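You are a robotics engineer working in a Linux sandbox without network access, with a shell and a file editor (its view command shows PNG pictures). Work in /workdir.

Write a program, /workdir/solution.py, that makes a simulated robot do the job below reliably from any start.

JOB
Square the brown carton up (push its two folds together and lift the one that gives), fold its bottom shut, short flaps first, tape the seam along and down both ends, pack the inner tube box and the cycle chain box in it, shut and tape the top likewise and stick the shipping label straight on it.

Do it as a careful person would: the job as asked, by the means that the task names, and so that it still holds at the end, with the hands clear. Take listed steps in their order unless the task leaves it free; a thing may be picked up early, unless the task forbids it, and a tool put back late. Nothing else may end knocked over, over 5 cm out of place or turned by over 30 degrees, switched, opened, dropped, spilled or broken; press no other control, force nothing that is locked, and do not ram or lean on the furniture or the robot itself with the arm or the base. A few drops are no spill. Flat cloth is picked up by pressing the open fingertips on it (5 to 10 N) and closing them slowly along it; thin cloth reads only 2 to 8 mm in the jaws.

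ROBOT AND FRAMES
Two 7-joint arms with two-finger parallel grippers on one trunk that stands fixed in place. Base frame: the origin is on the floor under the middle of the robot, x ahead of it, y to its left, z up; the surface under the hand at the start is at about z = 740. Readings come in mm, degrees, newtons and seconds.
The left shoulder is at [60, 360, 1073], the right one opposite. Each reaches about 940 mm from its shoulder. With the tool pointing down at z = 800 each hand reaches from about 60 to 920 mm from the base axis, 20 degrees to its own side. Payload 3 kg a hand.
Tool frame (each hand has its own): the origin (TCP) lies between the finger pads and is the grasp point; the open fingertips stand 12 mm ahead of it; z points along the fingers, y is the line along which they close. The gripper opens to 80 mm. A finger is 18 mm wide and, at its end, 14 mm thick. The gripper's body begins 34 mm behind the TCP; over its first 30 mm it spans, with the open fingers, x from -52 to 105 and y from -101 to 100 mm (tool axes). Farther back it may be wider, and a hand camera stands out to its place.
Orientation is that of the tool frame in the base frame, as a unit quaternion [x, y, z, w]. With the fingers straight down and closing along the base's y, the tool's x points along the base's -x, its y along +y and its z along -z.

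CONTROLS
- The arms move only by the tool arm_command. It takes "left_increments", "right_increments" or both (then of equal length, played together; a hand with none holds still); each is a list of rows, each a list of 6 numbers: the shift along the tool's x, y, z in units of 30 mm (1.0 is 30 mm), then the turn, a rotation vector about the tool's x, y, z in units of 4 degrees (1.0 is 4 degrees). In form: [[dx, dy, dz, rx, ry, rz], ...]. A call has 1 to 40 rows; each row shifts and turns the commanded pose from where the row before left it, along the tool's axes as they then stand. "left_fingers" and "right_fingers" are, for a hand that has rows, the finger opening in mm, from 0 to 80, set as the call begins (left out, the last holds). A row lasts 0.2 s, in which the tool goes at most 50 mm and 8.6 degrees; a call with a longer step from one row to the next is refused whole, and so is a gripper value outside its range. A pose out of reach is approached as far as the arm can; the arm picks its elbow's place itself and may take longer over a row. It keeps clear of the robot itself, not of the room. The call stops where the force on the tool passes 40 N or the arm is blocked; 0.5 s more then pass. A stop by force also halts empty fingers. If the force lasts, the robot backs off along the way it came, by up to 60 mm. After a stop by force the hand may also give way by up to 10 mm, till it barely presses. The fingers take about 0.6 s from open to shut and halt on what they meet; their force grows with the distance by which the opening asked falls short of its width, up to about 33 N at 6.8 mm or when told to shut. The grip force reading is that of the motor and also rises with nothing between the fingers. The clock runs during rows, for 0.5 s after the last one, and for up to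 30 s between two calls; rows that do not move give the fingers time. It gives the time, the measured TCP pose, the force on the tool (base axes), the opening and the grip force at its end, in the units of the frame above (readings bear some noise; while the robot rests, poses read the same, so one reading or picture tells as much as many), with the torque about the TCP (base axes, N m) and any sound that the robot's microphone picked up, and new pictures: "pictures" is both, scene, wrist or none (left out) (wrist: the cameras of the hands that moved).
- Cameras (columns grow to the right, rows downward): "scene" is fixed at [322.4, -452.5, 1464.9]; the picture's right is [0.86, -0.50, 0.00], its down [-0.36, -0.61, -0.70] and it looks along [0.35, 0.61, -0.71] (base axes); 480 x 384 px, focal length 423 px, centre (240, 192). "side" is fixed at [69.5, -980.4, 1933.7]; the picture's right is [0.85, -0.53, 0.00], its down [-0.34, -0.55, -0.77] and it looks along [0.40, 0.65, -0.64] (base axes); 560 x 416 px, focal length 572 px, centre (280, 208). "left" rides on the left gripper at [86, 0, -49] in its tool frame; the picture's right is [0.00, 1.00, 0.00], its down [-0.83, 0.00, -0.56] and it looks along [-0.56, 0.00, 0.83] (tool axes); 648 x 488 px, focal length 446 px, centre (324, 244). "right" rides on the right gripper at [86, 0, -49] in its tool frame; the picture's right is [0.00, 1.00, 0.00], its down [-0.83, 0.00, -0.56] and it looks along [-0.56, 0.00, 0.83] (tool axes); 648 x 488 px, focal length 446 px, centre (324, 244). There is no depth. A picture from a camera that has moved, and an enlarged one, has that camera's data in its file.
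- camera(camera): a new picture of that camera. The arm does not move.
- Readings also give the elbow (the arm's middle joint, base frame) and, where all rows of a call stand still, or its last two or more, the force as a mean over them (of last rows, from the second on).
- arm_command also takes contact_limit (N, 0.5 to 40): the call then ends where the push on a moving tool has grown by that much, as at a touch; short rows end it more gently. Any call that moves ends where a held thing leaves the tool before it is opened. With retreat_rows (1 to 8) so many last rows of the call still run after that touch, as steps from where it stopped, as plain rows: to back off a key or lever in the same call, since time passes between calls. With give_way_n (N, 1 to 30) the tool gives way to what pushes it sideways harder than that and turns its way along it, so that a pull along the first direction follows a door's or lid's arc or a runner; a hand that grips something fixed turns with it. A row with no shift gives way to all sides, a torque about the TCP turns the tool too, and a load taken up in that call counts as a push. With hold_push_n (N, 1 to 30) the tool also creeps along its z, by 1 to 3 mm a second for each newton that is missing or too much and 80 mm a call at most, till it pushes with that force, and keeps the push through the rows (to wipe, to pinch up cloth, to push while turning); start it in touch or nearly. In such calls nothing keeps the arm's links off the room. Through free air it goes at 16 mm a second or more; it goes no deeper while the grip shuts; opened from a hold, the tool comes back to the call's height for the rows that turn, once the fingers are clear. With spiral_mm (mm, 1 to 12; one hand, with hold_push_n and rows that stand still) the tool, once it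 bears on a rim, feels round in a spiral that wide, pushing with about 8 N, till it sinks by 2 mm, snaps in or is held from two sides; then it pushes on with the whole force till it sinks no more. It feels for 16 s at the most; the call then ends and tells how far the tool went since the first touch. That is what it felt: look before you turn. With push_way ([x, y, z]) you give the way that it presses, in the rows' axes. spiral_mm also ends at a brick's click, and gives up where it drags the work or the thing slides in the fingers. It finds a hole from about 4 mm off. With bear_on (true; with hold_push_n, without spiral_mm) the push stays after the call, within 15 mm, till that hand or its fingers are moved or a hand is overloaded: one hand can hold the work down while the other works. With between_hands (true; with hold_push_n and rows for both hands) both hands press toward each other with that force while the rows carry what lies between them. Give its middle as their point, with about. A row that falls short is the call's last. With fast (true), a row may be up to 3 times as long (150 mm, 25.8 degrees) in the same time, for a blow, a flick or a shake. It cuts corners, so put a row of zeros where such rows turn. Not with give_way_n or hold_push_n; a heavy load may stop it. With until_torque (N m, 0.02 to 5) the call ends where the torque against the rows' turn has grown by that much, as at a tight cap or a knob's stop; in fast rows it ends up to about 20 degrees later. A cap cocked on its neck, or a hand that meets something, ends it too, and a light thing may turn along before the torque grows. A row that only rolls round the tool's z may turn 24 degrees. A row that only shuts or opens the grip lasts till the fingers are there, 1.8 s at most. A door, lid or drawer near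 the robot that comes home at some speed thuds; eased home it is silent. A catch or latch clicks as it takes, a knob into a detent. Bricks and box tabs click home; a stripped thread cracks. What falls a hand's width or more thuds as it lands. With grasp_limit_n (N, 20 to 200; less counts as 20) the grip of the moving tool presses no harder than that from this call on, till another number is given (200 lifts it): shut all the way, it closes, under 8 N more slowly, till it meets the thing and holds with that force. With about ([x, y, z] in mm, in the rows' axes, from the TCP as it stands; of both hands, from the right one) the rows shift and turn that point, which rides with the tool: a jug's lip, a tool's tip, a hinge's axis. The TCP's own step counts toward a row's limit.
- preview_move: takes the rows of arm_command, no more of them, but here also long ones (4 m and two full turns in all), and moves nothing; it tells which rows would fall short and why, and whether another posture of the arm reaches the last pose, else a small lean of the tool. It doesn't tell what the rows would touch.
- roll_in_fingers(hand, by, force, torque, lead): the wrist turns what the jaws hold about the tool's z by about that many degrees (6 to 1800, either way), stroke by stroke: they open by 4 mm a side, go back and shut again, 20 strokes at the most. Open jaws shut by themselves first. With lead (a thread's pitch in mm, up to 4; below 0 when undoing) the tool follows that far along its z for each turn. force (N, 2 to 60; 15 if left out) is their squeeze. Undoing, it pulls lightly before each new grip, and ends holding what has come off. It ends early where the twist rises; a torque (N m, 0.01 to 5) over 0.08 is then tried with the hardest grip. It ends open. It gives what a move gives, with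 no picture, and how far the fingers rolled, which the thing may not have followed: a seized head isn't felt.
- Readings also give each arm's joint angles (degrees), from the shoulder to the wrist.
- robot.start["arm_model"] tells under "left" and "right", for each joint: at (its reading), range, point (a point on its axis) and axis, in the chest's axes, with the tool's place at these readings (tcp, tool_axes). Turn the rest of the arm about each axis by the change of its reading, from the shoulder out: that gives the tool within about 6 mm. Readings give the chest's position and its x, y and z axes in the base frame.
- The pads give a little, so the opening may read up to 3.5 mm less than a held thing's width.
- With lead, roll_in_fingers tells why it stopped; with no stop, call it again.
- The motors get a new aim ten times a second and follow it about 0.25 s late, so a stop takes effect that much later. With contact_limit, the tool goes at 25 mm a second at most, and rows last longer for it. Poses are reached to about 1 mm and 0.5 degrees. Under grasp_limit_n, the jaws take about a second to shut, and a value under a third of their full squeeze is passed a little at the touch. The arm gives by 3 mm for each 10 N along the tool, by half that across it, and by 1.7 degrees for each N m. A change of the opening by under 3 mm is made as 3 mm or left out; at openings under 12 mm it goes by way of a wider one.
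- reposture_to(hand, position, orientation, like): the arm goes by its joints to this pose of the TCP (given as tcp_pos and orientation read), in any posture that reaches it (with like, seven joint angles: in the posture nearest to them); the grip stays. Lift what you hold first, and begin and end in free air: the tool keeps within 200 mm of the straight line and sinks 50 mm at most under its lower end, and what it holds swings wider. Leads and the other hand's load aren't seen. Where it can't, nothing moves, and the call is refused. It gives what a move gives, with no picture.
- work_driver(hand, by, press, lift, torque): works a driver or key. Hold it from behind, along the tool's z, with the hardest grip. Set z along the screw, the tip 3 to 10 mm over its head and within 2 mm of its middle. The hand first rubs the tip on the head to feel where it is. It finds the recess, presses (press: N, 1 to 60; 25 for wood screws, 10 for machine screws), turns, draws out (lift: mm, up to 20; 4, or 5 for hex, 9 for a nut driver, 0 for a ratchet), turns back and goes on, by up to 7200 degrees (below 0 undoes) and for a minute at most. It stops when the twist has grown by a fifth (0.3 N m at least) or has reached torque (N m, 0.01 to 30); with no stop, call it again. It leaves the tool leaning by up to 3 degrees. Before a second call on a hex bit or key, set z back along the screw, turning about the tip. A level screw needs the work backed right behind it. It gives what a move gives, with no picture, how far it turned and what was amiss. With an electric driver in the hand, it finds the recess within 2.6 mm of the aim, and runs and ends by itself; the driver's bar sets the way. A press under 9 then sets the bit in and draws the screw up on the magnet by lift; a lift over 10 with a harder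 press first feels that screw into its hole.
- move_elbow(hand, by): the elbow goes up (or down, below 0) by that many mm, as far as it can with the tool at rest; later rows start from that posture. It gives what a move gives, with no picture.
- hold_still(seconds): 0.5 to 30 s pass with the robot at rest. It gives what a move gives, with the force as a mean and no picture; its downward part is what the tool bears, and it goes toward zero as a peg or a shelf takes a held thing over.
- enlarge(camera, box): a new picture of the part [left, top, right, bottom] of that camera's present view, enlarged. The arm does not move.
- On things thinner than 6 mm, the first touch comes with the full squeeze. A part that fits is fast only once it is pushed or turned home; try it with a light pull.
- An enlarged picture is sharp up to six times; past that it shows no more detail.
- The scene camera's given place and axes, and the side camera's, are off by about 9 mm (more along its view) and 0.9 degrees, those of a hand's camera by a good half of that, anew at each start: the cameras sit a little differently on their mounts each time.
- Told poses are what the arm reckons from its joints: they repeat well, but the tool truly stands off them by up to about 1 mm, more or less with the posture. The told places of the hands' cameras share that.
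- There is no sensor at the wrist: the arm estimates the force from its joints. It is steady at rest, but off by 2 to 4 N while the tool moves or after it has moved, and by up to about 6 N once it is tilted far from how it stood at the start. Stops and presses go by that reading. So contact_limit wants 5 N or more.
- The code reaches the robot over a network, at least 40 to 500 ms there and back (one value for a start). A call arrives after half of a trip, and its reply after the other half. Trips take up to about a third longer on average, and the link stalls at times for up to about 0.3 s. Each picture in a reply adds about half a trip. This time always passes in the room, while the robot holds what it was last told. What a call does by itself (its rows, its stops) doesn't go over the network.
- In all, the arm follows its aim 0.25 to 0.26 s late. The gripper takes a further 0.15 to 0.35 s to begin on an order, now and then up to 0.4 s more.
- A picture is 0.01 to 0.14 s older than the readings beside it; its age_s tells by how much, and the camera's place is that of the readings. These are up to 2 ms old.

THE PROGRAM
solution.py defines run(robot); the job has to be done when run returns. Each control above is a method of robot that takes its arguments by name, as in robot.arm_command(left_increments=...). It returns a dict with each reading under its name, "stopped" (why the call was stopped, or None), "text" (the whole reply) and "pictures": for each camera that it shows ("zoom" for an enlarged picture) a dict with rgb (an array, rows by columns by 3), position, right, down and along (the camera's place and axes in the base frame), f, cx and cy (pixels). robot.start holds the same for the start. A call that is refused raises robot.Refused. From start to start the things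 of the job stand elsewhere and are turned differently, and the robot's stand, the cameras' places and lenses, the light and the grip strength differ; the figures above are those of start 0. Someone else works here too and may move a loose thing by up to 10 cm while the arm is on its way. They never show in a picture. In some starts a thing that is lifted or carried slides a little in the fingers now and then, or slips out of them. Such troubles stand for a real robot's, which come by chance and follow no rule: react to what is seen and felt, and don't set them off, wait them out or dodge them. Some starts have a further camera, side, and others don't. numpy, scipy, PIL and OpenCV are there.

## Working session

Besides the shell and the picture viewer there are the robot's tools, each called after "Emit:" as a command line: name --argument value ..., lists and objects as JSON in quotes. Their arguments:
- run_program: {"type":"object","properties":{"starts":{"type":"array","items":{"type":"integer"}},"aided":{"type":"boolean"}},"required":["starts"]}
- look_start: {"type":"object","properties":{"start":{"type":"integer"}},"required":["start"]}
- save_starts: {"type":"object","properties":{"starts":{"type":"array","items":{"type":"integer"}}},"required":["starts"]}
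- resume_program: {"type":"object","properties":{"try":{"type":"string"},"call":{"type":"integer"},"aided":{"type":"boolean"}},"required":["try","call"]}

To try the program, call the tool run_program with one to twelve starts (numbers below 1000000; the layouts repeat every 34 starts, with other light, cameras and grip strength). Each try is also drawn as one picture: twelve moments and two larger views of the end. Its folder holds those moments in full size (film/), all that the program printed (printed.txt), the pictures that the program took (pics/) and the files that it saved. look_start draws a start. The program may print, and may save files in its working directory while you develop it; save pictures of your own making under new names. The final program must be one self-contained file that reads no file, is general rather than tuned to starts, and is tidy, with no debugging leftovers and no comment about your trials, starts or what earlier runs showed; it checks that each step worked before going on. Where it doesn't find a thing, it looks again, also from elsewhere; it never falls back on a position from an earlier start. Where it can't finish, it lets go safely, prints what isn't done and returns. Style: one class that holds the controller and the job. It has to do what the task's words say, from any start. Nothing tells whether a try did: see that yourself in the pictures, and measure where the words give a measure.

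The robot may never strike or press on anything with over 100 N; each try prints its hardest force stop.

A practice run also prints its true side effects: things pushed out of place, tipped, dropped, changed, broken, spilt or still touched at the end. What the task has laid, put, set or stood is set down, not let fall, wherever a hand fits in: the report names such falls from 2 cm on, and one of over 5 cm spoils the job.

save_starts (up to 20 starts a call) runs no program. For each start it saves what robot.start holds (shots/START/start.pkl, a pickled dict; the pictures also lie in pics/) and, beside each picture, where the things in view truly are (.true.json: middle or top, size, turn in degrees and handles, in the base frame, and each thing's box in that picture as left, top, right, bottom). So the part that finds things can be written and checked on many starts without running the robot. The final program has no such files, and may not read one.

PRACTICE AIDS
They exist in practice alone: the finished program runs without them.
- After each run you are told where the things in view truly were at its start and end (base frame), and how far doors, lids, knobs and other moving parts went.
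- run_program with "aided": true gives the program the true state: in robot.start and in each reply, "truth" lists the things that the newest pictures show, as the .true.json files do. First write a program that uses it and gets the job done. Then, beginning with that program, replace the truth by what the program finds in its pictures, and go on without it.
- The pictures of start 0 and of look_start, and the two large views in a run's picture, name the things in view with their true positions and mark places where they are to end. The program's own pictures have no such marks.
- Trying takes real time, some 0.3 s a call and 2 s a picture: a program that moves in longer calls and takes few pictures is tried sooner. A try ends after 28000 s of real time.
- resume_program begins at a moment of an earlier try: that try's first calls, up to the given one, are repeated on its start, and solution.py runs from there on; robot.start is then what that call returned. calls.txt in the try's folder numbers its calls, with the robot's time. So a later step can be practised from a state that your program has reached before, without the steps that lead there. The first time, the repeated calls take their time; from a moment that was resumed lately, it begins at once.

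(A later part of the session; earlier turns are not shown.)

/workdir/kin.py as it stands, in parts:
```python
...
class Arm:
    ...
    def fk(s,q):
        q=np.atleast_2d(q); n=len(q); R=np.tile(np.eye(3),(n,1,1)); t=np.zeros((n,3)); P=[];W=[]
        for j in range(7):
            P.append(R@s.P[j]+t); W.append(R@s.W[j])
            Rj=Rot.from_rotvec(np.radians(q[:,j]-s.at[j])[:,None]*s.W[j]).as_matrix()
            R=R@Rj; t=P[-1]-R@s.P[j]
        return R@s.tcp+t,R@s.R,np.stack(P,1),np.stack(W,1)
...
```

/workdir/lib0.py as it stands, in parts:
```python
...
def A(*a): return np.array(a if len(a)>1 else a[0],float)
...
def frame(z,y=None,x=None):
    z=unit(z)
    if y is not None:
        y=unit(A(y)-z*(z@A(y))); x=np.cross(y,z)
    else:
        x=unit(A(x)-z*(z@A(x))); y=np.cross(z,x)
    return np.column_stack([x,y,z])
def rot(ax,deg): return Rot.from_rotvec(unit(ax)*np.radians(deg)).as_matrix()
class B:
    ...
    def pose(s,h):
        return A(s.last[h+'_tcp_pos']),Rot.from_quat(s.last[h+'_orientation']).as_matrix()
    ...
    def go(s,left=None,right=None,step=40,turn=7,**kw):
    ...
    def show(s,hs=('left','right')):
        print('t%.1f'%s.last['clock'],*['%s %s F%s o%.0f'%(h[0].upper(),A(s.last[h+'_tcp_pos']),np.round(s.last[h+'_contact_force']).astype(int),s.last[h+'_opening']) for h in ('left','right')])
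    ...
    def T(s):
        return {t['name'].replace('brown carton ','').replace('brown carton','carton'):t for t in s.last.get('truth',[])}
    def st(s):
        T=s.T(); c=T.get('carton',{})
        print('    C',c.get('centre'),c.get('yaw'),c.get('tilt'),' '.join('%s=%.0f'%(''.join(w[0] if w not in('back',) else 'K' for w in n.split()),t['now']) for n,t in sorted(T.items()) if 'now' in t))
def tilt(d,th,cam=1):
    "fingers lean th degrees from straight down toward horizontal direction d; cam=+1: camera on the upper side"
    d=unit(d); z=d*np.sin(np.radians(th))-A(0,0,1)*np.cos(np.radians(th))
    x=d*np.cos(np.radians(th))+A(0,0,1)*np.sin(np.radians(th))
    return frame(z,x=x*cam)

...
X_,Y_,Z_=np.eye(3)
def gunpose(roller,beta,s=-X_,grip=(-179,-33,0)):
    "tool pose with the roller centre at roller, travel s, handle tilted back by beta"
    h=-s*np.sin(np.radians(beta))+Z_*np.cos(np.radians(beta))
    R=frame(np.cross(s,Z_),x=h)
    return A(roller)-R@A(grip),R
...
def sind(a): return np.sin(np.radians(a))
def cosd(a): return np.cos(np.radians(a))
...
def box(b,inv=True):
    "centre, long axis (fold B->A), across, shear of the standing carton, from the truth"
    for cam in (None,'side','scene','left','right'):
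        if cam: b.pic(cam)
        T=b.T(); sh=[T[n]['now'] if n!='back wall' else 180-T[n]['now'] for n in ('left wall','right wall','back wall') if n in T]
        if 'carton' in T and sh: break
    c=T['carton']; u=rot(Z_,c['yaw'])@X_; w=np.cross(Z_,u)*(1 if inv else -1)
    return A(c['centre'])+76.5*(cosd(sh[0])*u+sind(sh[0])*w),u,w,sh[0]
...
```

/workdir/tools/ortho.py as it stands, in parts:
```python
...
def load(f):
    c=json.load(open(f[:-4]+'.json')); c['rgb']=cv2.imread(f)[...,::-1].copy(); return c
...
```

```bash
cd /workdir
tail -1 runs/035_start9/calls.txt
cat > exp.py <<'E'
def main(robot):
    b=B(robot); b.quiet=True
    c,u,f,sh=box(b); c[2]=909; b.st(); e=-u; print(c,e,f)
    G=rot(Z_,5); p=A(602,-183,769)+G@A(-38,-17,0); R=frame(-Z_,x=-G[:,0])
    b.go(right=[(p+Z_*260,R),(p+Z_*60,R)],right_fingers=60); b.go(right=[(p,R)],step=12); b.grip('right',0)
    b.go(right=[(p+Z_*280,R)],step=20); b.show(); b.pic('side'); print(b.last['right_joint angles'])
    P=lambda al,h,be:gunpose(c+e*al+Z_*h,be,s=e)
    b.go(right=[P(-200,80,60),P(-170,-48,40)],step=25); b.show(); b.pic('side'); print(b.last['right_joint angles'])
    for al in (-135,-125,-117):
        b.go(right=[P(al,-48,40)],step=5); b.show()
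    b.pic('side'); b.pic('scene'); b.pic('right'); print([t for t in b.T() if 'tape' in t])
    for h in (-30,-12):
        b.go(right=[P(-117,h,35)],step=5); b.show()
    b.go(right=[P(-113.5-5*cosd(a),5*sind(a)-1,35-a/6) for a in (0,30,60,90)],step=4); b.show()
    for al in (-90,-50,0):
        b.go(right=[P(al,5,15)],step=7); b.show()
    b.pic('side'); b.pic('scene'); b.pic('right'); b.st()
E
cat lib0.py exp.py > solution.py
```

```text
72 184.6 s camera
```

Emit:
resume_program --try "035_start9" --call 72 --aided true

```text
start 9: the program ran to its end; ended at 227 s after 22 calls; force stops 0; side effects: spares carton back bottom is still touched; spares carton front bottom is still touched; spares gun is still touched; picture: runs/036_start9/film.png
truly, at the start (base frame, mm): brown carton middle [578.0, 195.0, 742.0], turned -90.0 degrees; inner tube box middle [561.0, 505.0, 764.0], turned -116.0 degrees; brown carton inside top [538.0, 195.0, 818.0], turned -90.0 degrees; cycle chain box middle [463.0, 425.0, 756.0], turned -95.0 degrees; shipping label middle [683.0, 435.0, 815.0], turned -90.0 degrees; brown carton back bottom flap middle [494.0, 45.0, 751.0], turned to 0.0 degrees (shut 90.0, open 0.0); brown carton back wall middle [578.0, 45.0, 751.0], turned to 178.0 degrees (shut 90.0, open 0.0); brown carton front bottom flap middle [494.0, 195.0, 742.0], turned to 0.0 degrees (shut 90.0, open 0.0); brown carton left bottom flap middle [498.0, 230.0, 748.0], turned to 0.0 degrees (shut 90.0, open 0.0); brown carton left wall middle [578.0, 230.0, 748.0], turned to 2.0 degrees (shut 90.0, open 0.0); brown carton back top flap middle [662.0, 45.0, 751.0], turned to 0.0 degrees (shut 90.0, open 0.0); brown carton front top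 flap middle [662.0, 195.0, 742.0], turned to 0.0 degrees (shut 90.0, open 0.0); red tape gun middle [602.0, -183.0, 769.0], turned 5.0 degrees; brown carton left top flap middle [658.0, 230.0, 748.0], turned to 0.0 degrees (shut 90.0, open 0.0)
truly, at the end (base frame, mm): inner tube box middle [561.0, 505.0, 764.0], turned -116.0 degrees; brown carton inside top [553.0, 66.0, 901.0], turned -70.0 degrees; shipping label middle [683.0, 435.0, 815.0], turned -90.0 degrees; brown carton left bottom flap middle [527.0, 131.0, 903.0], turned to 90.0 degrees (shut 90.0, open 0.0); red tape gun middle [685.0, -125.0, 1230.0], turned 101.0 degrees; brown carton front bottom flap middle [516.0, 53.0, 907.0], turned to 90.3 degrees (shut 90.0, open 0.0); brown carton back bottom flap middle [591.0, 73.0, 907.0], turned to 90.3 degrees (shut 90.0, open 0.0); brown carton back wall middle [627.0, 86.0, 861.0], turned to 92.6 degrees (shut 90.0, open 0.0); brown carton right bottom flap middle [581.0, -6.0, 903.0], turned to 90.0 degrees (shut 90.0, open 0.0); brown carton back top flap middle [626.0, 86.0, 778.0], turned to 1.1 degrees (shut 90.0, open 0.0); brown carton right wall middle [592.0, -42.0, 861.0], turned to 87.4 degrees (shut 90.0, open 0.0); brown carton right top flap middle [592.0, -42.0, 782.0], turned to 0.0 degrees (shut 90.0, open 0.0); label feeder middle [709.0, 435.0, 777.0], turned -90.0 degrees; carton leaflet middle [947.0, 120.0, 873.0], turned -90.0 degrees
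truly, parts that move: brown carton back bottom flap turns from 90 (shut) to 0 (open) degrees: 0 at the start, 0 to 90.3 on the way, 90.3 at the end; brown carton back wall turns from 90 (shut) to 0 (open) degrees: 178 at the start, 92.4 to 178 on the way, 92.6 at the end; brown carton front bottom flap turns from 90 (shut) to 0 (open) degrees: 0 at the start, -1.3 to 90.3 on the way, 90.3 at the end; brown carton left bottom flap turns from 90 (shut) to 0 (open) degrees: 0 at the start, 0 to 90 on the way, 90 at the end; brown carton left wall turns from 90 (shut) to 0 (open) degrees: 2 at the start, 2 to 2 on the way, 2 at the end; brown carton back top flap turns from 90 (shut) to 0 (open) degrees: 0 at the start, 0 to 1.9 on the way, 1.1 at the end; brown carton front top flap turns from 90 (shut) to 0 (open) degrees: 0 at the start, 0 to 2.2 on the way, 1.1 at the end; brown carton left top flap turns from 90 (shut) to 0 (open) degrees: 0 at the start, 0 to 0 on the way, 0 at the end
    C [481.0, 39.0, 861.0] -70.0 90 Kbf=90 Ktf=1 Kw=93 fbf=90 ftf=1 lbf=90 rbf=90 rtf=0 rw=87
[554.   61.9 909. ] [-0.3  0.9 -0. ] [ 0.9  0.3 -0. ]
t197.5 L [524.3 148.1 922.5] F[-1  0 33] o70 R [ 565.6 -202.7 1048.7] F[ 1 -3 -8] o22
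[-0.9, -1.5, 18.1, 123.7, 0.4, 58.2, 11.9]
OFF right 85 | right hand out of reach, approached as far as the arm can: row 19 (row 19: joint 5 at its end (1 is at the shoulder); short by 6.0 mm and 6.0 degrees) right joints allow a turn about the tool's z of: [120.0, -230.0]
t204.5 L [524.3 148.2 922.5] F[ 0  0 33] o70 R [ 660.5 -272.  1050.7] F[-1  3 -8] o22
[-79.8, 40.7, 89.5, 136.8, -163.3, 45.0, 24.7]
OFF right 106 | right joints allow a turn about the tool's z of: [140.0, -270.0]
t207.1 L [524.3 148.  922.5] F[ 0  0 32] o70 R [ 663.4 -243.8 1070.6] F[-1  2 -8] o22
OFF right 112 | right joints allow a turn about the tool's z of: [140.0, -270.0]
t208.4 L [524.3 148.1 922.5] F[ 0  0 33] o70 R [ 663.8 -235.9 1076.6] F[ -2   4 -10] o22
OFF right 118 | right joints allow a turn about the tool's z of: [140.0, -280.0]
t209.6 L [524.3 148.1 922.5] F[ 0  0 33] o70 R [ 664.  -228.7 1081.7] F[ 1  2 -8] o22
['red tape gun']
OFF right 129 | right joints allow a turn about the tool's z of: [150.0, -260.0]
t213.2 L [524.4 148.  922.5] F[ 0  0 33] o70 R [ 670.2 -238.1 1111.4] F[ 0  3 -9] o22
OFF right 133 | right joints allow a turn about the tool's z of: [150.0, -260.0]
t214.9 L [524.3 148.1 922.5] F[ 0  0 32] o70 R [ 673.2 -248.4 1125.9] F[-1  5 -8] o22
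OFF right 170 | right joints allow a turn about the tool's z of: [170.0, -240.0]
t219.3 L [524.3 147.9 922.5] F[ 1  0 31] o70 R [ 683.4 -241.6 1185.3] F[-2  2 -8] o22
OFF right 196 | right joints allow a turn about the tool's z of: [180.0, -220.0]
t221.3 L [524.3 147.9 922.5] F[ 0 -1 32] o70 R [ 686.9 -216.6 1213.8] F[-2  1 -9] o22
OFF right 222 | right joints allow a turn about the tool's z of: [180.0, -210.0]
t223.3 L [524.3 148.1 922.5] F[ 0 -1 32] o70 R [ 689.7 -183.6 1237.5] F[-1  3 -8] o22
OFF right 256 | right joints allow a turn about the tool's z of: [180.0, -200.0]
t225.7 L [524.3 148.  922.5] F[ 0 -1 31] o70 R [ 692.7 -143.9 1266.4] F[ 0  3 -7] o22
    C None None None Kbf=90 Ktf=1 Kw=93 fbf=90 lbf=90 rbf=90 rtf=0 rw=87
```

```bash
cd /workdir; cat kin.py; sed -n 73,80p runs/036_start9/calls.txt; python3 - <<'E'
import pickle,numpy as np
np.set_printoptions(precision=2,suppress=True,linewidth=170)
s=pickle.load(open('shots/9/start.pkl','rb'))
for h in ('left','right'):
    m=s['arm_model'][h]; print(h,[k for k in m])
    for j in (m['joints'] if 'joints' in m else []): print(j)
    print({k:v for k,v in m.items() if k!='joints'})
print([k for k in s])
E
```

```text
import numpy as np
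from scipy.spatial.transform import Rotation as Rot
class Arm:
    def __init__(s,start,h):
        m=start['arm_model'][h]; c=np.array(start['chest position'])
        s.at=np.array(m['at']); s.rng=np.array(m['range']); s.P=np.array(m['point'])+c; s.W=np.array(m['axis']); s.W/=np.linalg.norm(s.W,axis=1)[:,None]
        s.tcp=np.array(m['tcp'])+c; s.R=Rot.from_matrix(np.array(m['tool_axes']).T).as_matrix()
    def fk(s,q):
        q=np.atleast_2d(q); n=len(q); R=np.tile(np.eye(3),(n,1,1)); t=np.zeros((n,3)); P=[];W=[]
        for j in range(7):
            P.append(R@s.P[j]+t); W.append(R@s.W[j])
            Rj=Rot.from_rotvec(np.radians(q[:,j]-s.at[j])[:,None]*s.W[j]).as_matrix()
            R=R@Rj; t=P[-1]-R@s.P[j]
        return R@s.tcp+t,R@s.R,np.stack(P,1),np.stack(W,1)
    def ik(s,p,R,q0,it=40,bias=0.15):
        p=np.atleast_2d(p); q=np.tile(q0,(len(p),1)).astype(float) if np.ndim(q0)==1 else q0.copy()
        mid=s.rng.mean(1); half=(s.rng[:,1]-s.rng[:,0])/2
        for i in range(it):
            t,Rt,P,W=s.fk(q)
            e=np.concatenate([(p-t)/300,Rot.from_matrix(R@Rt.transpose(0,2,1)).as_rotvec()],1)
            J=np.concatenate([np.cross(W,t[:,None]-P)/300,W],2).transpose(0,2,1)
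            Ji=J.transpose(0,2,1)@np.linalg.inv(J@J.transpose(0,2,1)+2e-3*np.eye(6))
            g=-bias*((q-mid)/half)**7*(i<it-6)
            d=(Ji@(e-(J@g[...,None])[...,0])[...,None])[...,0]+g
            d*=np.minimum(1,.4/np.abs(d).max(1).clip(1e-9))[:,None]
            q=np.clip(q+np.degrees(d),s.rng[:,0],s.rng[:,1])
        return q,np.linalg.norm(e,axis=1)*300
73 189.4 s arm_command
74 191.2 s arm_command
75 193.8 s arm_command
76 197.5 s arm_command
77 197.9 s camera
78 204.5 s arm_command
79 204.8 s camera
80 207.1 s arm_command
left ['at', 'range', 'point', 'axis', 'slides', 'tcp', 'tool_axes']
{'at': [-4.02, -54.14, -14.47, 159.92, -12.24, 73.71, -9.15], 'range': [[-164.0, 164.0], [-99.0, 99.0], [-164.0, 164.0], [6.0, 174.0], [-164.0, 164.0], [-33.0, 179.0], [-209.0, 119.0]], 'point': [[60.0, 360.0, 0.0], [60.0, 360.0, 0.0], [-195.5, 342.1, 185.1], [-150.2, 365.9, 249.9], [233.2, 445.3, 219.4], [233.2, 445.3, 219.4], [320.1, 459.3, 112.4]], 'axis': [[0.0, 0.0, -1.0], [-0.07, 0.9975, 0.0], [0.8085, 0.0568, -0.5858], [-0.2138, 0.9557, -0.2025], [-0.9476, -0.1525, 0.2807], [-0.1586, 0.9873, 0.001], [0.0004, -0.0009, 1.0]], 'slides': [False, False, False, False, False, False, False], 'tcp': [320.0, 459.4, 12.4], 'tool_axes': [[-1.0, 0.0005, 0.0004], [0.0005, 1.0, 0.0009], [-0.0004, 0.0009, -1.0]]}
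right ['at', 'range', 'point', 'axis', 'slides', 'tcp', 'tool_axes']
{'at': [45.5, -0.96, 4.72, 119.67, 0.05, 61.3, 50.15], 'range': [[-164.0, 164.0], [-99.0, 99.0], [-164.0, 164.0], [6.0, 174.0], [-164.0, 164.0], [-33.0, 179.0], [-209.0, 119.0]], 'point': [[60.0, -360.0, 0.0], [60.0, -360.0, 0.0], [56.3, -363.8, 316.0], [109.1, -300.4, 317.3], [350.1, -11.2, 205.3], [350.1, -11.2, 205.3], [406.5, 56.3, 98.2]], 'axis': [[0.0, 0.0, 1.0], [-0.7132, 0.7009, 0.0], [-0.0118, -0.012, 0.9999], [-0.7684, 0.6399, -0.0014], [0.5618, 0.6736, -0.4803], [-0.7682, 0.6402, -0.0007], [0.0005, -0.0005, -1.0]], 'slides': [False, False, False, False, False, False, False], 'tcp': [406.5, 56.3, -1.8], 'tool_axes': [[-1.0, -0.0007, -0.0005], [-0.0007, 1.0, -0.0005], [0.0005, -0.0005, -1.0]]}
['stopped', 'text', 'clock', 'left_tcp_pos', 'left_orientation', 'left_contact_force', 'left_ft_torque', 'left_opening', 'left_finger_force', 'left_joint angles', 'left_elbow', 'right_tcp_pos', 'right_orientation', 'right_contact_force', 'right_ft_torque', 'right_opening', 'right_finger_force', 'right_joint angles', 'right_elbow', 'chest position', 'chest axes', 'pictures', 'arm_model']
```

```bash
cd /workdir; cat > exp.py <<'E'
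def main(robot):
    b=B(robot); b.quiet=True; log=[]
    def rec(tag): log.append((tag,{h:(b.last[h+'_joint angles'],b.last[h+'_tcp_pos'],b.last[h+'_orientation'],b.last[h+'_elbow']) for h in ('left','right')}))
    def run(tag,l,r):
        rows={'left':b.rows('left',l),'right':b.rows('right',r)}; n=max(map(len,rows.values()))
        for h in rows: rows[h]+=[[0]*6]*(n-len(rows[h]))
        for i in range(0,n,3):
            b.last=robot.arm_command(left_increments=rows['left'][i:i+3],right_increments=rows['right'][i:i+3]); rec(tag)
            if b.last['stopped'] or 'out of reach' in b.last['text']: print(tag,i,b.last['text'][:300]); b.cmd={h:b.pose(h) for h in ('left','right')}; break
    rec('s'); D=frame(-Z_,x=-X_)
    run('a',[(A(550,250,1000),D)],[(A(550,-250,1000),D)])
    run('z',[b.cmd['left']]*9,[b.cmd['right']]*9)
    run('b',[(A(550,200,950),tilt(-Y_,62))],[(A(550,-100,950),tilt(Y_,62,-1))])
    run('c',[(A(550,250,1000),D)],[(A(550,-250,1000),D)])
    b.last=robot.move_elbow(hand='right',by=-80); rec('e'); print(b.last['text'][:200])
    run('z',[b.cmd['left']]*9,[b.cmd['right']]*9)
    run('d',[(A(700,250,900),frame(-Z_,x=-Y_))],[(A(600,0,1100),frame(Y_,x=Z_))])
    run('f',[(A(450,350,1100),frame(-Z_,x=Y_*.9-X_))],[(A(400,50,1050),frame(A(.5,.86,0),x=Z_-X_*.6))])
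    run('g',[(A(550,250,1000),D)],[(A(550,-250,1000),D)])
    print(robot.preview_move(right_increments=[[0,0,0,0,20,0],[5,0,0,0,0,0]]))
    pickle.dump(log,open('qlog.pkl','wb'))
E
cat lib0.py exp.py > solution.py
```

```text
(no output)
```

Emit:
run_program --starts '[9]'

```text
start 9: the program ran to its end; ended at 55 s after 37 calls; force stops 0; side effects: none; picture: runs/037_start9/film.png
truly, at the start (base frame, mm): brown carton middle [578.0, 195.0, 742.0], turned -90.0 degrees; inner tube box middle [561.0, 505.0, 764.0], turned -116.0 degrees; brown carton inside top [538.0, 195.0, 818.0], turned -90.0 degrees; cycle chain box middle [463.0, 425.0, 756.0], turned -95.0 degrees; shipping label middle [683.0, 435.0, 815.0], turned -90.0 degrees; brown carton back bottom flap middle [494.0, 45.0, 751.0], turned to 0.0 degrees (shut 90.0, open 0.0); brown carton back wall middle [578.0, 45.0, 751.0], turned to 178.0 degrees (shut 90.0, open 0.0); brown carton front bottom flap middle [494.0, 195.0, 742.0], turned to 0.0 degrees (shut 90.0, open 0.0); brown carton left bottom flap middle [498.0, 230.0, 748.0], turned to 0.0 degrees (shut 90.0, open 0.0); brown carton left wall middle [578.0, 230.0, 748.0], turned to 2.0 degrees (shut 90.0, open 0.0); brown carton back top flap middle [662.0, 45.0, 751.0], turned to 0.0 degrees (shut 90.0, open 0.0); brown carton front top flap middle [662.0, 195.0, 742.0], turned to 0.0 degrees (shut 90.0, open 0.0); red tape gun middle [602.0, -183.0, 769.0], turned 5.0 degrees; brown carton left top flap middle [658.0, 230.0, 748.0], turned to 0.0 degrees (shut 90.0, open 0.0)
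truly, at the end (base frame, mm): brown carton middle [578.0, 195.0, 742.0], turned -90.0 degrees; inner tube box middle [561.0, 505.0, 764.0], turned -116.0 degrees; brown carton inside top [538.0, 195.0, 818.0], turned -90.0 degrees; cycle chain box middle [463.0, 425.0, 756.0], turned -95.0 degrees; shipping label middle [683.0, 435.0, 815.0], turned -90.0 degrees; brown carton left wall middle [578.0, 230.0, 748.0], turned to 2.0 degrees (shut 90.0, open 0.0); red tape gun middle [602.0, -183.0, 769.0], turned 5.0 degrees; brown carton left bottom flap middle [498.0, 230.0, 748.0], turned to 0.0 degrees (shut 90.0, open 0.0); brown carton front bottom flap middle [494.0, 195.0, 742.0], turned to 0.0 degrees (shut 90.0, open 0.0); brown carton left top flap middle [658.0, 230.0, 748.0], turned to 0.0 degrees (shut 90.0, open 0.0); hub cone middle [588.0, -365.0, 747.0], turned -90.0 degrees; planet pinion middle [488.0, -365.0, 745.0], turned -76.0 degrees; brown carton front top flap middle [662.0, 195.0, 742.0], turned to 0.0 degrees (shut 90.0, open 0.0); axle nut middle [663.0, -365.0, 744.0], turned -90.0 degrees; planet pinion middle [496.0, -420.0, 745.0], turned -83.0 degrees; brown carton back wall middle [578.0, 45.0, 751.0], turned to 178.0 degrees (shut 90.0, open 0.0)
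truly, parts that move: brown carton back bottom flap turns from 90 (shut) to 0 (open) degrees: 0 at the start, 0 to 0 on the way, 0 at the end; brown carton back wall turns from 90 (shut) to 0 (open) degrees: 178 at the start, 178 to 178 on the way, 178 at the end; brown carton front bottom flap turns from 90 (shut) to 0 (open) degrees: 0 at the start, 0 to 0 on the way, 0 at the end; brown carton left bottom flap turns from 90 (shut) to 0 (open) degrees: 0 at the start, 0 to 0 on the way, 0 at the end; brown carton left wall turns from 90 (shut) to 0 (open) degrees: 2 at the start, 2 to 2 on the way, 2 at the end; brown carton back top flap turns from 90 (shut) to 0 (open) degrees: 0 at the start, 0 to 0 on the way, 0 at the end; brown carton front top flap turns from 90 (shut) to 0 (open) degrees: 0 at the start, 0 to 0 on the way, 0 at the end; brown carton left top flap turns from 90 (shut) to 0 (open) degrees: 0 at the start, 0 to 0 on the way, 0 at the end
clock: 30.0
left_tcp_pos: [549.4, 249.5, 1000.3]
left_orientation: [0.0, 1.0, 0.0, -0.001]
left_contact_force: [0.8, 0.9, 1.4]
left_ft_torque: [-0.24, 0.09, 0.12]
left_opening: 80.1
left_finger_force:
f 3 clock: 45.7
left_tcp_pos: [646.5, 270.5, 942.3]
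left_orientation: [-0.517, 0.856, -0.001, 0.002]
left_contact_force: [1.5, -0.3, 0.6]
left_ft_torque: [-0.04, 0.26, 0.03]
left_opening: 80.1
left_finger_force: 0.1
left_joint angles: [12.4, 16.5, -3.9, 116.8, 1.5, 46.5, 70.0]
left_elbow: [226.2, 329.2,
{'stopped': None, 'text': 'every row is in reach', 'every row is in reach': '', 'pictures': {}}
```

```bash
cd /workdir; cat > tools/nul.py <<'E'
import pickle,sys,numpy as np
sys.path.insert(0,'.')
from kin import *
np.set_printoptions(precision=1,suppress=True,linewidth=170)
s=pickle.load(open('shots/9/start.pkl','rb')); L=pickle.load(open('runs/037_start9/qlog.pkl','rb'))
for h in ('left','right'):
    a=Arm(s,h); print(h)
    for (t0,d0),(t1,d1) in zip(L,L[1:]):
        q0,q1=np.array(d0[h][0]),np.array(d1[h][0])
        t,R,P,W=a.fk((q0+q1)/2); J=np.concatenate([np.cross(W,t[:,None]-P)/300,W],2)[0].T
        n=np.linalg.svd(J)[2][-1]; n*=np.sign(n[2])
        if np.abs(q1-q0).max()>.15: print(t1,q1,'|dq| %.1f null %.1f'%(np.linalg.norm(q1-q0),n@(q1-q0)),np.round(n*10).astype(int),'err %.1f'%np.linalg.norm(a.fk(q1)[0][0]-d1[h][1]))
E
python3 tools/nul.py
```

```text
left
a [  3.4 -38.   -8.2 155.9  -5.7  62.   -0.3] |dq| 25.1 null 0.3 [-6  1  5  0  4 -1 -4] err 0.5
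a [  8.6 -20.1  -2.9 146.6  -1.4  53.6   6.6] |dq| 24.5 null 0.1 [-6  0  6  0  4  0 -3] err 0.3
a [ 11.6  -2.8   1.1 133.2   0.   49.8  12.6] |dq| 23.6 null 0.1 [-7  0  7  0  2  0 -1] err 0.7
z [ 11.6  -2.7   1.1 132.9   0.   49.8  12.6] |dq| 0.3 null -0.0 [-7  0  7  0  0  0  0] err 0.8
b [ 10.5   1.4   0.  128.5  13.5  56.8  17.6] |dq| 17.2 null 0.1 [-7  0  7  0  0  0  0] err 0.3
b [  8.7   4.9  -1.2 126.   26.7  62.2  22.9] |dq| 16.0 null -0.1 [-7  0  7  0  0  0  0] err 0.5
b [  6.6   7.5  -1.9 126.   40.1  65.5  28.3] |dq| 15.2 null 0.1 [-7  0  7  0 -1  0  1] err 0.5
b [  4.8   9.3  -2.2 128.1  53.9  66.8  33.7] |dq| 15.2 null 0.1 [-7  0  7  0 -1 -1  1] err 0.4
b [  3.2  10.5  -2.  131.6  68.8  67.4  38.4] |dq| 16.1 null 0.1 [-7  0  7  0 -1 -1  0] err 1.0
b [  2.9  10.8  -1.8 133.1  73.9  67.4  39.6] |dq| 5.5 null -0.0 [-7  0  7  0 -1 -1  0] err 0.5
c [  4.1   9.8  -2.1 129.1  58.6  67.1  35.2] |dq| 16.5 null 0.1 [-7  0  7  0 -1 -1  0] err 0.4
c [  5.8   8.2  -1.8 126.3  44.4  66.1  30.2] |dq| 15.5 null 0.1 [-7  0  7  0 -1 -1  1] err 0.7
c [  7.6   5.8  -1.1 125.8  31.2  63.2  24.4] |dq| 15.0 null 0.1 [-7  0  7  0 -1  0  1] err 0.9
c [  9.5   2.5   0.  127.5  18.   58.7  19. ] |dq| 15.6 null 0.0 [-7  0  7  0 -1  0  0] err 0.5
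c [ 10.9  -1.4   1.2 131.3   4.8  52.3  13.9] |dq| 16.6 null -0.1 [-7  0  7  0  0  0  0] err 0.9
c [ 11.1  -2.6   1.6 132.9   0.1  49.9  12.6] |dq| 5.8 null 0.0 [-7  0  7  0  0  0  0] err 0.2
d [ 10.7   4.8   1.2 127.5   0.1  47.8  32.7] |dq| 22.2 null 0.3 [-7  0  7  0  0  0  0] err 0.8
d [ 11.5  11.9  -0.4 121.4   0.4  46.8  52.4] |dq| 21.9 null 0.2 [-7  0  7  0 -1  0  1] err 0.4
d [ 13.4  19.3  -3.  114.6   1.4  46.2  72.1] |dq| 22.4 null 0.1 [-7  0  7  0 -3  0  2] err 0.5
d [ 15.5  26.6  -6.  106.9   3.8  46.8  90.6] |dq| 21.8 null -0.0 [-6  0  7  0 -4  0  2] err 1.1
d [ 16.2  29.1  -7.1 104.2   4.8  47.1  96.5] |dq| 7.2 null -0.1 [-6  0  6  0 -4  0  3] err 0.4
f [ 13.3  19.6  -4.6 114.1   2.1  46.1  76.5] |dq| 24.7 null -0.1 [-6  0  7  0 -4  0  2] err 0.4
f [ 12.4  16.5  -3.9 116.8   1.5  46.5  70. ] |dq| 7.8 null 0.0 [-6  0  7  0 -3  0  2] err 1.0
g [ 11.   10.4  -1.3 122.5   0.6  47.3  50.6] |dq| 21.4 null 0.0 [-7  0  7  0 -2  0  2] err 0.1
g [ 10.4   3.9   0.6 128.    0.2  48.2  31.4] |dq| 21.1 null 0.2 [-7  0  7  0 -1  0  1] err 0.6
g [ 11.   -2.4   1.7 132.6   0.2  50.   12.2] |dq| 20.8 null 0.2 [-7  0  7  0  0  0  0] err 0.5
right
a [ 39.4  -5.8  -0.7 129.   -0.1  56.8  38.7] |dq| 18.1 null 1.0 [-7  0  7  0  0  0  0] err 0.7
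a [ 32.9  -6.7  -7.1 133.6  -1.   53.1  26.3] |dq| 16.5 null 0.9 [-7  0  7  0  1  0 -1] err 0.8
a [ 26.3  -2.7 -13.6 132.9  -0.8  49.8  13.2] |dq| 16.9 null 0.9 [-7  0  7  0  1  0 -1] err 0.2
z [ 26.3  -2.9 -13.6 133.   -0.9  49.8  13.2] |dq| 0.2 null -0.0 [-7  0  7  0  0  0  0] err 0.5
b [ 28.4  -4.7 -14.  139.9  11.6  34.8  -9.8] |dq| 31.1 null 0.2 [-7  0  7  0  1  0 -1] err 0.6
b [ 33.   -3.5 -15.5 142.3  37.   26.9 -44.5] |dq| 44.1 null 0.1 [-7  0  7  0  1  0 -1] err 0.5
b [ 35.1  -0.5 -16.4 140.1  64.8  30.6 -83.1] |dq| 47.9 null -0.2 [-7  0  7  0  0  0  0] err 0.4
b [  33.3    4.1  -16.8  137.    79.9   43.  -112.3] |dq| 35.6 null 0.2 [-7  0  7  0  0  0  0] err 0.5
b [  30.6   10.3  -16.6  132.8   84.6   57.7 -132.4] |dq| 26.6 null 0.2 [-7  0  7  0 -1 -1  0] err 0.7
b [  33.5   13.2  -20.4  130.8   85.3   63.8 -138.4] |dq| 10.4 null -5.7 [-7  0  7  0 -1 -1  0] err 0.4
c [  36.2    5.8  -20.5  136.1   82.8   47.6 -119.8] |dq| 26.5 null 0.5 [-7  0  7  0 -1 -1  0] err 0.5
c [ 37.9   0.8 -19.7 139.1  71.2  34.  -93.6] |dq| 32.3 null 0.6 [-7  0  7  0  0  0  0] err 0.5
c [ 37.1  -2.6 -18.7 141.8  47.1  26.7 -57.9] |dq| 43.9 null 0.6 [-7  0  7  0  0  0  0] err 0.6
c [ 32.2  -4.6 -16.9 141.2  18.3  31.3 -19.7] |dq| 48.4 null 0.4 [-7  0  7  0  1  0 -1] err 0.7
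c [ 28.5  -3.7 -15.4 135.5   1.6  44.7   7. ] |dq| 34.9 null 0.8 [-7  0  7  0  1  0 -1] err 0.5
c [ 27.9  -2.8 -15.2 132.9  -1.1  50.   13.5] |dq| 9.3 null 0.2 [-7  0  7  0  1  0  0] err 0.5
e [103.2 -41.3 -83.4 129.5 -46.3  65.5  45.8] |dq| 123.1 null -122.8 [-6  3  5  0  4 -1 -3] err 0.5
d [111.3 -46.1 -87.8 121.1 -32.7  69.4  52.1] |dq| 20.4 null 0.1 [ 1 -6  1 -1 -6  4  4] err 1.0
d [116.8 -52.3 -90.7 115.7 -21.6  69.   60.2] |dq| 17.2 null 0.4 [ 0 -6  2 -1 -6  3  4] err 0.6
d [120.  -57.8 -92.1 114.1 -10.9  63.3  68.4] |dq| 16.1 null -0.9 [ 0 -6  2  0 -6  1  4] err 0.4
d [121.9 -64.6 -91.9 116.1  -2.3  52.6  75.8] |dq| 17.2 null 0.8 [ 0 -5  2  0 -7  1  5] err 0.3
d [124.1 -71.7 -90.8 120.5   7.6  36.5  80.3] |dq| 21.3 null -1.0 [ 0 -5  1  0 -7  0  5] err 0.6
d [129.1 -81.8 -87.9 123.6  16.7  17.4  81.2] |dq| 24.4 null -0.9 [ 0 -4  1  0 -8 -1  5] err 0.7
f [131.2 -89.6 -86.5 146.1  11.7 -22.7  67.6] |dq| 48.9 null 2.4 [ 0  1  1  0  8  0 -6] err 1.1
f [134.  -89.3 -89.  150.1   4.5 -32.6  70.1] |dq| 13.6 null -6.7 [ 0 -3  2  0  6  0 -7] err 0.3
g [119.6 -71.5 -86.9 149.7   8.2  -6.1  67.7] |dq| 35.4 null 1.5 [ 0 -2  2  0  7  0 -7] err 0.8
g [110.3 -58.  -85.  144.8   4.   17.8  65. ] |dq| 29.9 null 1.3 [ 0  2  1  0  8  0 -6] err 0.5
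g [105.6 -49.7 -84.  138.5  -5.1  36.5  60.8] |dq| 24.1 null -1.4 [ 0  4  1  0  8  0 -5] err 0.8
g [103.7 -42.6 -83.7 133.3 -14.3  49.3  54.3] |dq| 19.3 null -0.7 [-1  5  0  0  7 -1 -5] err 0.3
g [102.2 -35.6 -83.7 130.6 -23.2  56.4  45.5] |dq| 16.3 null 1.1 [-1  5  0  0  7 -2 -5] err 0.5
g [100.1 -29.8 -83.4 130.9 -35.1  58.3  38.2] |dq| 15.4 null -0.9 [-1  6  0  1  6 -3 -4] err 0.5
```

```bash
cd /workdir
cat > kin.py <<'E'
import numpy as np
from scipy.spatial.transform import Rotation as Rot
def cross(a,b):
    return np.stack([a[...,1]*b[...,2]-a[...,2]*b[...,1],a[...,2]*b[...,0]-a[...,0]*b[...,2],a[...,0]*b[...,1]-a[...,1]*b[...,0]],-1)
class Arm:
    HAND=np.array([[0,0,-245,50],[0,0,-190,50],[0,0,-135,46],[0,72,-68,36],[0,-72,-68,36],[0,0,-70,38],[92,0,-63,27],[-38,0,-64,22]],float)
    def __init__(s,start,h):
        m=start['arm_model'][h]; c=np.array(start['chest position'])
        s.at=np.array(m['at']); s.lo,s.hi=np.array(m['range']).T; s.P=np.array(m['point'])+c; W=np.array(m['axis']); s.W=W/np.linalg.norm(W,axis=1)[:,None]
        s.K=np.array([np.cross(np.eye(3),w) for w in s.W]); s.K2=s.K@s.K
        s.tcp=np.array(m['tcp'])+c; s.R=Rot.from_matrix(np.array(m['tool_axes']).T).as_matrix()
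    def fk(s,q):
        a=np.radians(np.atleast_2d(q)-s.at)[...,None,None]; Rs=np.eye(3)+np.sin(a)*s.K+(1-np.cos(a))*s.K2
        n=len(a); P=np.empty((n,7,3)); W=np.empty((n,7,3)); P[:,0]=s.P[0]; W[:,0]=s.W[0]; R=Rs[:,0]
        for j in range(1,7):
            P[:,j]=P[:,j-1]+R@(s.P[j]-s.P[j-1]); W[:,j]=R@s.W[j]; R=R@Rs[:,j]
        return P[:,6]+R@(s.tcp-s.P[6]),R@s.R,P,W
    def ik(s,p,R,q,it):
        for i in range(it+1):
            t,Rt,P,W=s.fk(q)
            E=R@Rt.transpose(0,2,1); v=np.stack([E[:,2,1]-E[:,1,2],E[:,0,2]-E[:,2,0],E[:,1,0]-E[:,0,1]],1)/2
            sn=np.linalg.norm(v,axis=1); v*=(np.arctan2(sn,(np.trace(E,axis1=1,axis2=2)-1)/2)/sn.clip(1e-9))[:,None]
            e=np.concatenate([(p-t)/300,v],1)
            if i==it: return q,np.linalg.norm(e,axis=1)*300
            J=np.concatenate([cross(W,t[:,None]-P)/300,W],2)
            d=(J@np.linalg.solve(J.transpose(0,2,1)@J+(1e-3 if it<5 else 4e-3)*np.eye(6),e[...,None]))[...,0]
            d*=np.minimum(1,.5/np.abs(d).max(1).clip(1e-9))[:,None]
            q=np.clip(q+np.degrees(d),s.lo,s.hi)
    def seeds(s,n,rs=np.random.RandomState(1)):
        q=s.lo+(s.hi-s.lo)*(.5+.8*(np.random.RandomState(1).rand(n,7)-.5)); q[:,1]=np.abs(q[:,1])*.7-10; q[:,3]=120; q[:,0]*=.6; q[:,2]*=.6; q[:,5]=q[:,5]*.6+10
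        return q
    def balls(s,q):
        t,R,P,W=s.fk(q); w=P[:,5]; f=P[:,3]+((w-P[:,3])-W[:,4]*((w-P[:,3])*W[:,4]).sum(1)[:,None])
        m=(f*.35+w*.65)
        arm=[P[:,1],P[:,1]*.55+P[:,2]*.45,P[:,2]*.8+P[:,1]*.2,P[:,3]+50*W[:,3],P[:,3]-50*W[:,3],f*.72+w*.28,f*.5+w*.5,m+60*W[:,5],m-60*W[:,5],w+72*W[:,5],w-72*W[:,5],w]
        hand=t[:,None]+s.HAND[:,:3]@R.transpose(0,2,1)
        return np.concatenate([np.stack(arm,1),hand],1),np.r_[90,65,62,64,64,60,58,42,42,54,54,55,s.HAND[:,3]]
def dense(way,step=40,turn=8):
    out=[way[0]]
    for (p,R),(q,Q) in zip(way,way[1:]):
        w=Rot.from_matrix(R.T@Q).as_rotvec(); n=max(1,int(np.ceil(max(np.linalg.norm(q-p)/step,np.degrees(np.linalg.norm(w))/turn))))
        out+=[(p+(q-p)*i/n,R@Rot.from_rotvec(w*i/n).as_matrix()) for i in range(1,n+1)]
    return out
def follow(arm,way,planes,n=96,q0=None,other=None):
    "min-norm paths from many postures; returns score, joint paths"
    way=dense(way)
    if q0 is None:
        q,e=arm.ik(*way[0],arm.seeds(n),30); q=q[e<2]
        if not len(q): return np.array([-99.]),np.zeros((1,len(way),7)),np.zeros((1,4))
    else: q=np.atleast_2d(q0)
    Q=[];err=0
    for p,R in way:
        q,e=arm.ik(p,R,q,3); Q.append(q); err=np.maximum(err,e)
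    Q=np.stack(Q,1); lim=np.minimum(Q-arm.lo,arm.hi-Q); lim[...,3]=np.minimum(lim[...,3],Q[...,3]-35); lim=lim.min((1,2))
    jump=np.abs(np.diff(Q,axis=1)).max((1,2)) if len(way)>1 else 0*lim
    B,r=arm.balls(Q.reshape(-1,7)); B=B.reshape(len(Q),len(way),-1,3)
    clr=np.min([((B@pl[:3]-pl[3]-r)[...,1:nb]).min((1,2)) for pl,nb in planes],0)
    if other is not None:
        clr=np.minimum(clr,(np.linalg.norm(B[:,:,:,None]-other[0],axis=-1)-r[:,None]-other[1]).min((1,2,3)))
    sc=np.minimum.reduce([lim,clr/3,30-jump])-np.maximum(0,err-2)*5
    o=np.argsort(-sc)
    return sc[o],Q[o],np.stack([lim,clr,jump,err],1)[o]
E
cat > tools/reach.py <<'E'
import pickle,sys,time
sys.path.insert(0,'.')
exec(open('lib0.py').read())
from kin import *
s=pickle.load(open('shots/9/start.pkl','rb')); L,R=Arm(s,'left'),Arm(s,'right')
planes=[(A(0,-1,0,-575),99),(A(0,0,1,740),15)]
def gunway(c,e,b0=60,b1=-60):
    P=lambda al,h,be:gunpose(c+e*al+Z_*h,be,s=e)
    return [P(-160,-50,b0),P(-125,-50,b0),P(-125,0,b0),P(-112,12,20),P(-60,12,10),P(90,12,0),P(125,0,b1),P(125,-55,b1),P(125,-55,-30)]
if __name__=='__main__':
  for cx in (480,550,620):
    for ang in (0,15,30,45,60,75,90):
        e=rot(Z_,ang)@Y_; t=time.time(); out=[]
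        for z in (909,835):
            sc,Q,info=follow(R,gunway(A(cx,50,z),e),planes); out+=['%4.0f'%sc[0],info[0],np.round(Q[0,0]).astype(int)]
        print(cx,ang,*out)
  print(time.time()-t)
E
python3 tools/reach.py
```

```text
480 0    6 [  6.1 129.9  17.7   0. ] [ 105   26  -73  168 -147   73   79]   12 [12.1 55.9 11.7  0. ] [ -81  -54  129  159 -132   68   98]
480 15 -797 [  0.  125.1  16.8 161.4] [-75  45  68 153 156  66  26]    2 [ 1.7 55.9 20.2  0. ] [-102  -53  129  151 -159   84   99]
480 30 -606 [  0.   68.9  24.  123.3] [-53  38  55 136 143  56  47] -553 [  0.   50.1  13.1 112.6] [-63  67  59 129 133  47  28]
480 45 -487 [  0.  126.7  12.   99.3] [ 60  51 -55 124 159  87 104] -512 [  0.   52.9  14.2 104.4] [-54  80  66 109 109  26  45]
480 60 -650 [  0.  110.1  10.  132. ] [-119  -70  118  105  162   95  119] -407 [ 0.  55.9 14.1 83.4] [-36  76  59  93  85  33  77]
480 75 -265 [  0.  129.9  10.4  55.1] [ 24  56 -16  79 120  77 106]  -18 [ 0.  55.9 10.7  5.6] [-17  78  50  72  67  45 101]
480 90  -99 [0. 0. 0. 0.] [0 0 0 0 0 0 0]  -99 [0. 0. 0. 0.] [0 0 0 0 0 0 0]
550 0   10 [ 10.4 129.9  12.1   0. ] [ -90  -32  115  156 -153   69   81]   19 [19.2 55.9 11.3  0. ] [ -98  -49  130  150 -143   72   92]
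550 15 -801 [  0.  128.6  16.  162.1] [-69  53  66 140 156  58  22] -474 [ 0.  55.9 12.  96.9] [-62  61  55 136 148  63  21]
550 30 -1117 [  0.  116.7  22.1 225.3] [-61  66  68 118 138  35  30] -553 [  0.   51.3  14.2 112.5] [-57  73  61 114 131  39  30]
550 45 -473 [  0.  121.5  10.3  96.7] [-123  -63  122  109  164   84  113] -470 [ 0.  55.9 13.6 96.1] [-45  81  65  95 101  26  58]
550 60 -567 [  0.  129.9  12.7 115.3] [-28  71  57  80  79  33  94] -312 [ 0.  55.9 11.5 64.4] [-25  79  55  75  76  36  91]
550 75    2 [  1.9 113.5  16.7   0. ] [ 11  73   1  47 103  67 117]  -99 [0. 0. 0. 0.] [0 0 0 0 0 0 0]
550 90  -99 [0. 0. 0. 0.] [0 0 0 0 0 0 0]  -99 [0. 0. 0. 0.] [0 0 0 0 0 0 0]
620 0    7 [  7.  129.9  12.    0. ] [  77   36  -59  144 -157   64   82]   13 [12.6 55.9 12.6  0. ] [-104  -54  128  139 -148   66   93]
620 15 -802 [  0.  129.9  16.1 162.3] [-61  58  64 126 156  51  22] -487 [ 0.  55.9 11.2 99.5] [-56  66  56 122 149  55  22]
620 30 -933 [  0.  120.   19.4 188.6] [-52  72  68 102 133  28  34] -544 [  0.   53.8  14.  110.8] [-50  79  63  99 126  31  35]
620 45 -527 [  0.  113.6  10.4 107.4] [-132  -69  124   91  164   77  117] -428 [ 0.  55.9 13.1 87.6] [-33  82  61  77  91  27  73]
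620 60 -309 [  0.  126.6  11.9  63.9] [-14  78  49  54  69  39 110] -140 [ 0.  52.6 16.3 30. ] [ -9  88  48  42  66  43 110]
620 75  -99 [0. 0. 0. 0.] [0 0 0 0 0 0 0]  -99 [0. 0. 0. 0.] [0 0 0 0 0 0 0]
620 90  -99 [0. 0. 0. 0.] [0 0 0 0 0 0 0]  -99 [0. 0. 0. 0.] [0 0 0 0 0 0 0]
0.020484209060668945
```

```bash
cd /workdir; cat > /tmp/t.py <<'E'
import sys; sys.path.insert(0,'tools')
from reach import *
for cx,ang,z in ((550,60,909),(550,75,909),(550,0,909)):
    e=rot(Z_,ang)@Y_; w=gunway(A(cx,50,z),e); sc,Q,info=follow(R,w,planes); print(cx,ang,sc[:5],info[0])
    d=dense(w)
    for i in range(0,len(d),3): print(d[i][0].round().astype(int),Q[0,i].round().astype(int))
E
python3 /tmp/t.py
```

```text
550 60 [-566.6 -567.2 -571.2 -573.1 -575.2] [  0.  129.9  12.7 115.3]
[ 837 -116  920] [-28  71  57  80  79  33  94]
[807 -98 970] [-33  65  63  90  84  29  90]
[ 759  -71 1035] [-38  59  71 100  94  23  60]
[ 704  -39 1082] [-42  53  78 107 109  20  31]
[ 626    6 1093] [-45  44  82 117 130  24   8]
[ 532   60 1098] [-46  33  88 128 150  33  -6]
[ 456  104 1082] [-43  19  91 136 162  43 -21]
[ 389  143 1054] [-27   7  83 140 164  51 -41]
[ 322  182 1027] [-10  16  75 142 164  57 -78]
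[339 172 985] [-15  40  74 141 164  61 -88]
[ 389  143 1026] [-31  50  83 139 164  49 -74]
550 75 [1.9 1.9 1.9 1.9 1.9] [  1.9 113.5  16.7   0. ]
[870 -36 920] [ 11  73   1  47 103  67 117]
[836 -27 970] [ 11  57   3  67 105  66 112]
[ 783  -12 1035] [ 12  41   4  86 107  65  85]
[ 721    4 1082] [ 14  28   5 100 111  63  63]
[ 634   27 1093] [ 17  16   7 116 117  61  48]
[ 530   55 1098] [ 21   4  11 131 127  58  36]
[ 445   78 1082] [ 25  -3  15 141 137  57  12]
[ 370   98 1054] [ 29  -5  20 148 149  58 -18]
[ 295  118 1027] [ 33  -6  27 153 162  60 -48]
[314 113 985] [ 30   3  25 152 159  66 -45]
[ 370   98 1026] [ 27  -1  22 149 150  62 -14]
550 0 [10.4  8.1  5.8  5.7  4.5] [ 10.4 129.9  12.1   0. ]
[ 550 -282  920] [ -90  -32  115  156 -153   69   81]
[ 550 -247  970] [ -72  -18   97  157 -154   64   67]
[ 550 -191 1035] [ -49  -30   79  152 -146   46   43]
[ 550 -127 1082] [ -47  -42   78  143 -137   31   23]
[ 550  -37 1093] [ -51  -52   84  132 -120   21    5]
[ 550   71 1098] [-55 -60  89 121 -90  16 -25]
[ 550  159 1082] [-62 -57 100 109 -75  25 -57]
[ 550  236 1054] [-72 -59 113  94 -67  34 -87]
[ 550  314 1027] [ -83  -65  124   73  -60   43 -118]
[550 294 985] [ -81  -68  122   78  -61   41 -105]
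[ 550  236 1026] [-72 -62 113  93 -66  33 -77]
```

```bash
cd /workdir; cat > /tmp/t.py <<'E'
import sys; sys.path.insert(0,'tools')
from reach import *
c=A(554,62,909); e=rot(Z_,20)@Y_
P=lambda al,h,be:gunpose(c+e*al+Z_*h,be,s=e)
for b0 in (60,45,30):
  w=[P(-170,20,b0),P(-160,-50,b0),P(-125,-50,b0),P(-125,0,b0),P(-112,12,20),P(-60,12,10),P(0,12,10)]
  sc,Q,info=follow(R,w,planes,n=300); print(b0,sc[:5],info[0],Q[0,0],Q[0,-1])
  Q0=[q for q,s_ in zip(Q[:,0],sc) if s_>0]; print(np.round(Q0[::max(1,len(Q0)//8)]).astype(int))
import json
print([t for t in json.load(open('shots/9/pics/000_side.true.json')) if 'gun' in t['name']])
E
python3 /tmp/t.py; ls shots/9 shots/9/pics
```

```text
60 [-660.3 -681.  -753.  -829.6 -892.8] [  0.   99.2  12.2 134.1] [-77.   77.9  80.3 130.5 160.5  35.1  -3. ] [-47.5  92.8  92.1 139.4 164.   71.  -83.6]
[]
45 [ -953.7 -1030.9 -1118.8 -1118.8 -1118.8] [  0.  172.2  10.7 192.7] [-71.9  37.5  80.2 135.2 163.9  45.2  18.7] [-49.3  43.6  90.4 140.  164.   63.4 -43.9]
[]
30 [-99.] [0. 0. 0. 0.] [0. 0. 0. 0. 0. 0. 0.] [0. 0. 0. 0. 0. 0. 0.]
[]
shots/9:
pics
start.pkl

shots/9/pics:
000_left.json
000_left.png
000_left.true.json
000_right.json
000_right.png
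000_right.true.json
000_scene.json
000_scene.png
000_scene.true.json
000_side.json
000_side.png
000_side.true.jsonTraceback (most recent call last):
  File "/tmp/t.py", line 10, in <module>
    print([t for t in json.load(open('shots/9/pics/000_side.true.json')) if 'gun' in t['name']])
                                                                                     ~^^^^^^^^
TypeError: string indices must be integers, not 'str'
```

```bash
cd /workdir; cat >> lib0.py <<'E'
def gun2(roller,beta,s,tau=0,cam=-1,gx=-38):
    "tool pose for the roller centre at roller; grasp tilted tau toward the handle end; cam=-1 camera to the handle end"
    Xg=s*sind(beta)-Z_*cosd(beta); Yg=-(s*cosd(beta)+Z_*sind(beta)); Zg=np.cross(Xg,Yg)
    return A(roller)+Xg*(gx-141)+Yg*33,frame(-Zg*cosd(tau)+Xg*sind(tau),x=cam*Xg)
E
cat > /tmp/t.py <<'E'
import sys; sys.path.insert(0,'tools')
from reach import *
import json
print([t for t in list(json.load(open('shots/9/pics/000_side.true.json')).values())[0] if 'gun' in str(t)][:1])
def way(c,e,b0,b1,tau,cam):
    P=lambda al,h,be:gun2(c+e*al+Z_*h,be,e,tau,cam)
    return [P(-150,-50,b0),P(-125,-50,b0),P(-125,0,b0),P(-112,12,20),P(-60,12,10),P(90,12,0),P(125,0,b1),P(125,-55,b1),P(125,-55,-30)]
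angs=(-30,-15,0,15,30,45,60,75,90,105)
print(angs)
for tau,cam in ((0,-1),(0,1),(30,1)):
  for b0,b1 in ((65,-65),(35,-45)):
    for cx,cy in ((480,50),(550,50),(620,50),(550,-80),(550,150)):
        print(tau,cam,b0,cx,cy,*['%3.0f'%max(-1,min(follow(R,way(A(cx,cy,z),rot(Z_,a)@Y_,b0,b1,tau,cam),planes)[0][0] for z in (909,835))) for a in angs])
E
python3 /tmp/t.py
```

```text
Traceback (most recent call last):
  File "/tmp/t.py", line 4, in <module>
    print([t for t in list(json.load(open('shots/9/pics/000_side.true.json')).values())[0] if 'gun' in str(t)][:1])
                      ~~~~~~~~~~~~~~~~~~~~~~~~~~~~~~~~~~~~~~~~~~~~~~~~~~~~~~~~~~~~~~~~~^^^
TypeError: 'float' object is not iterable
```

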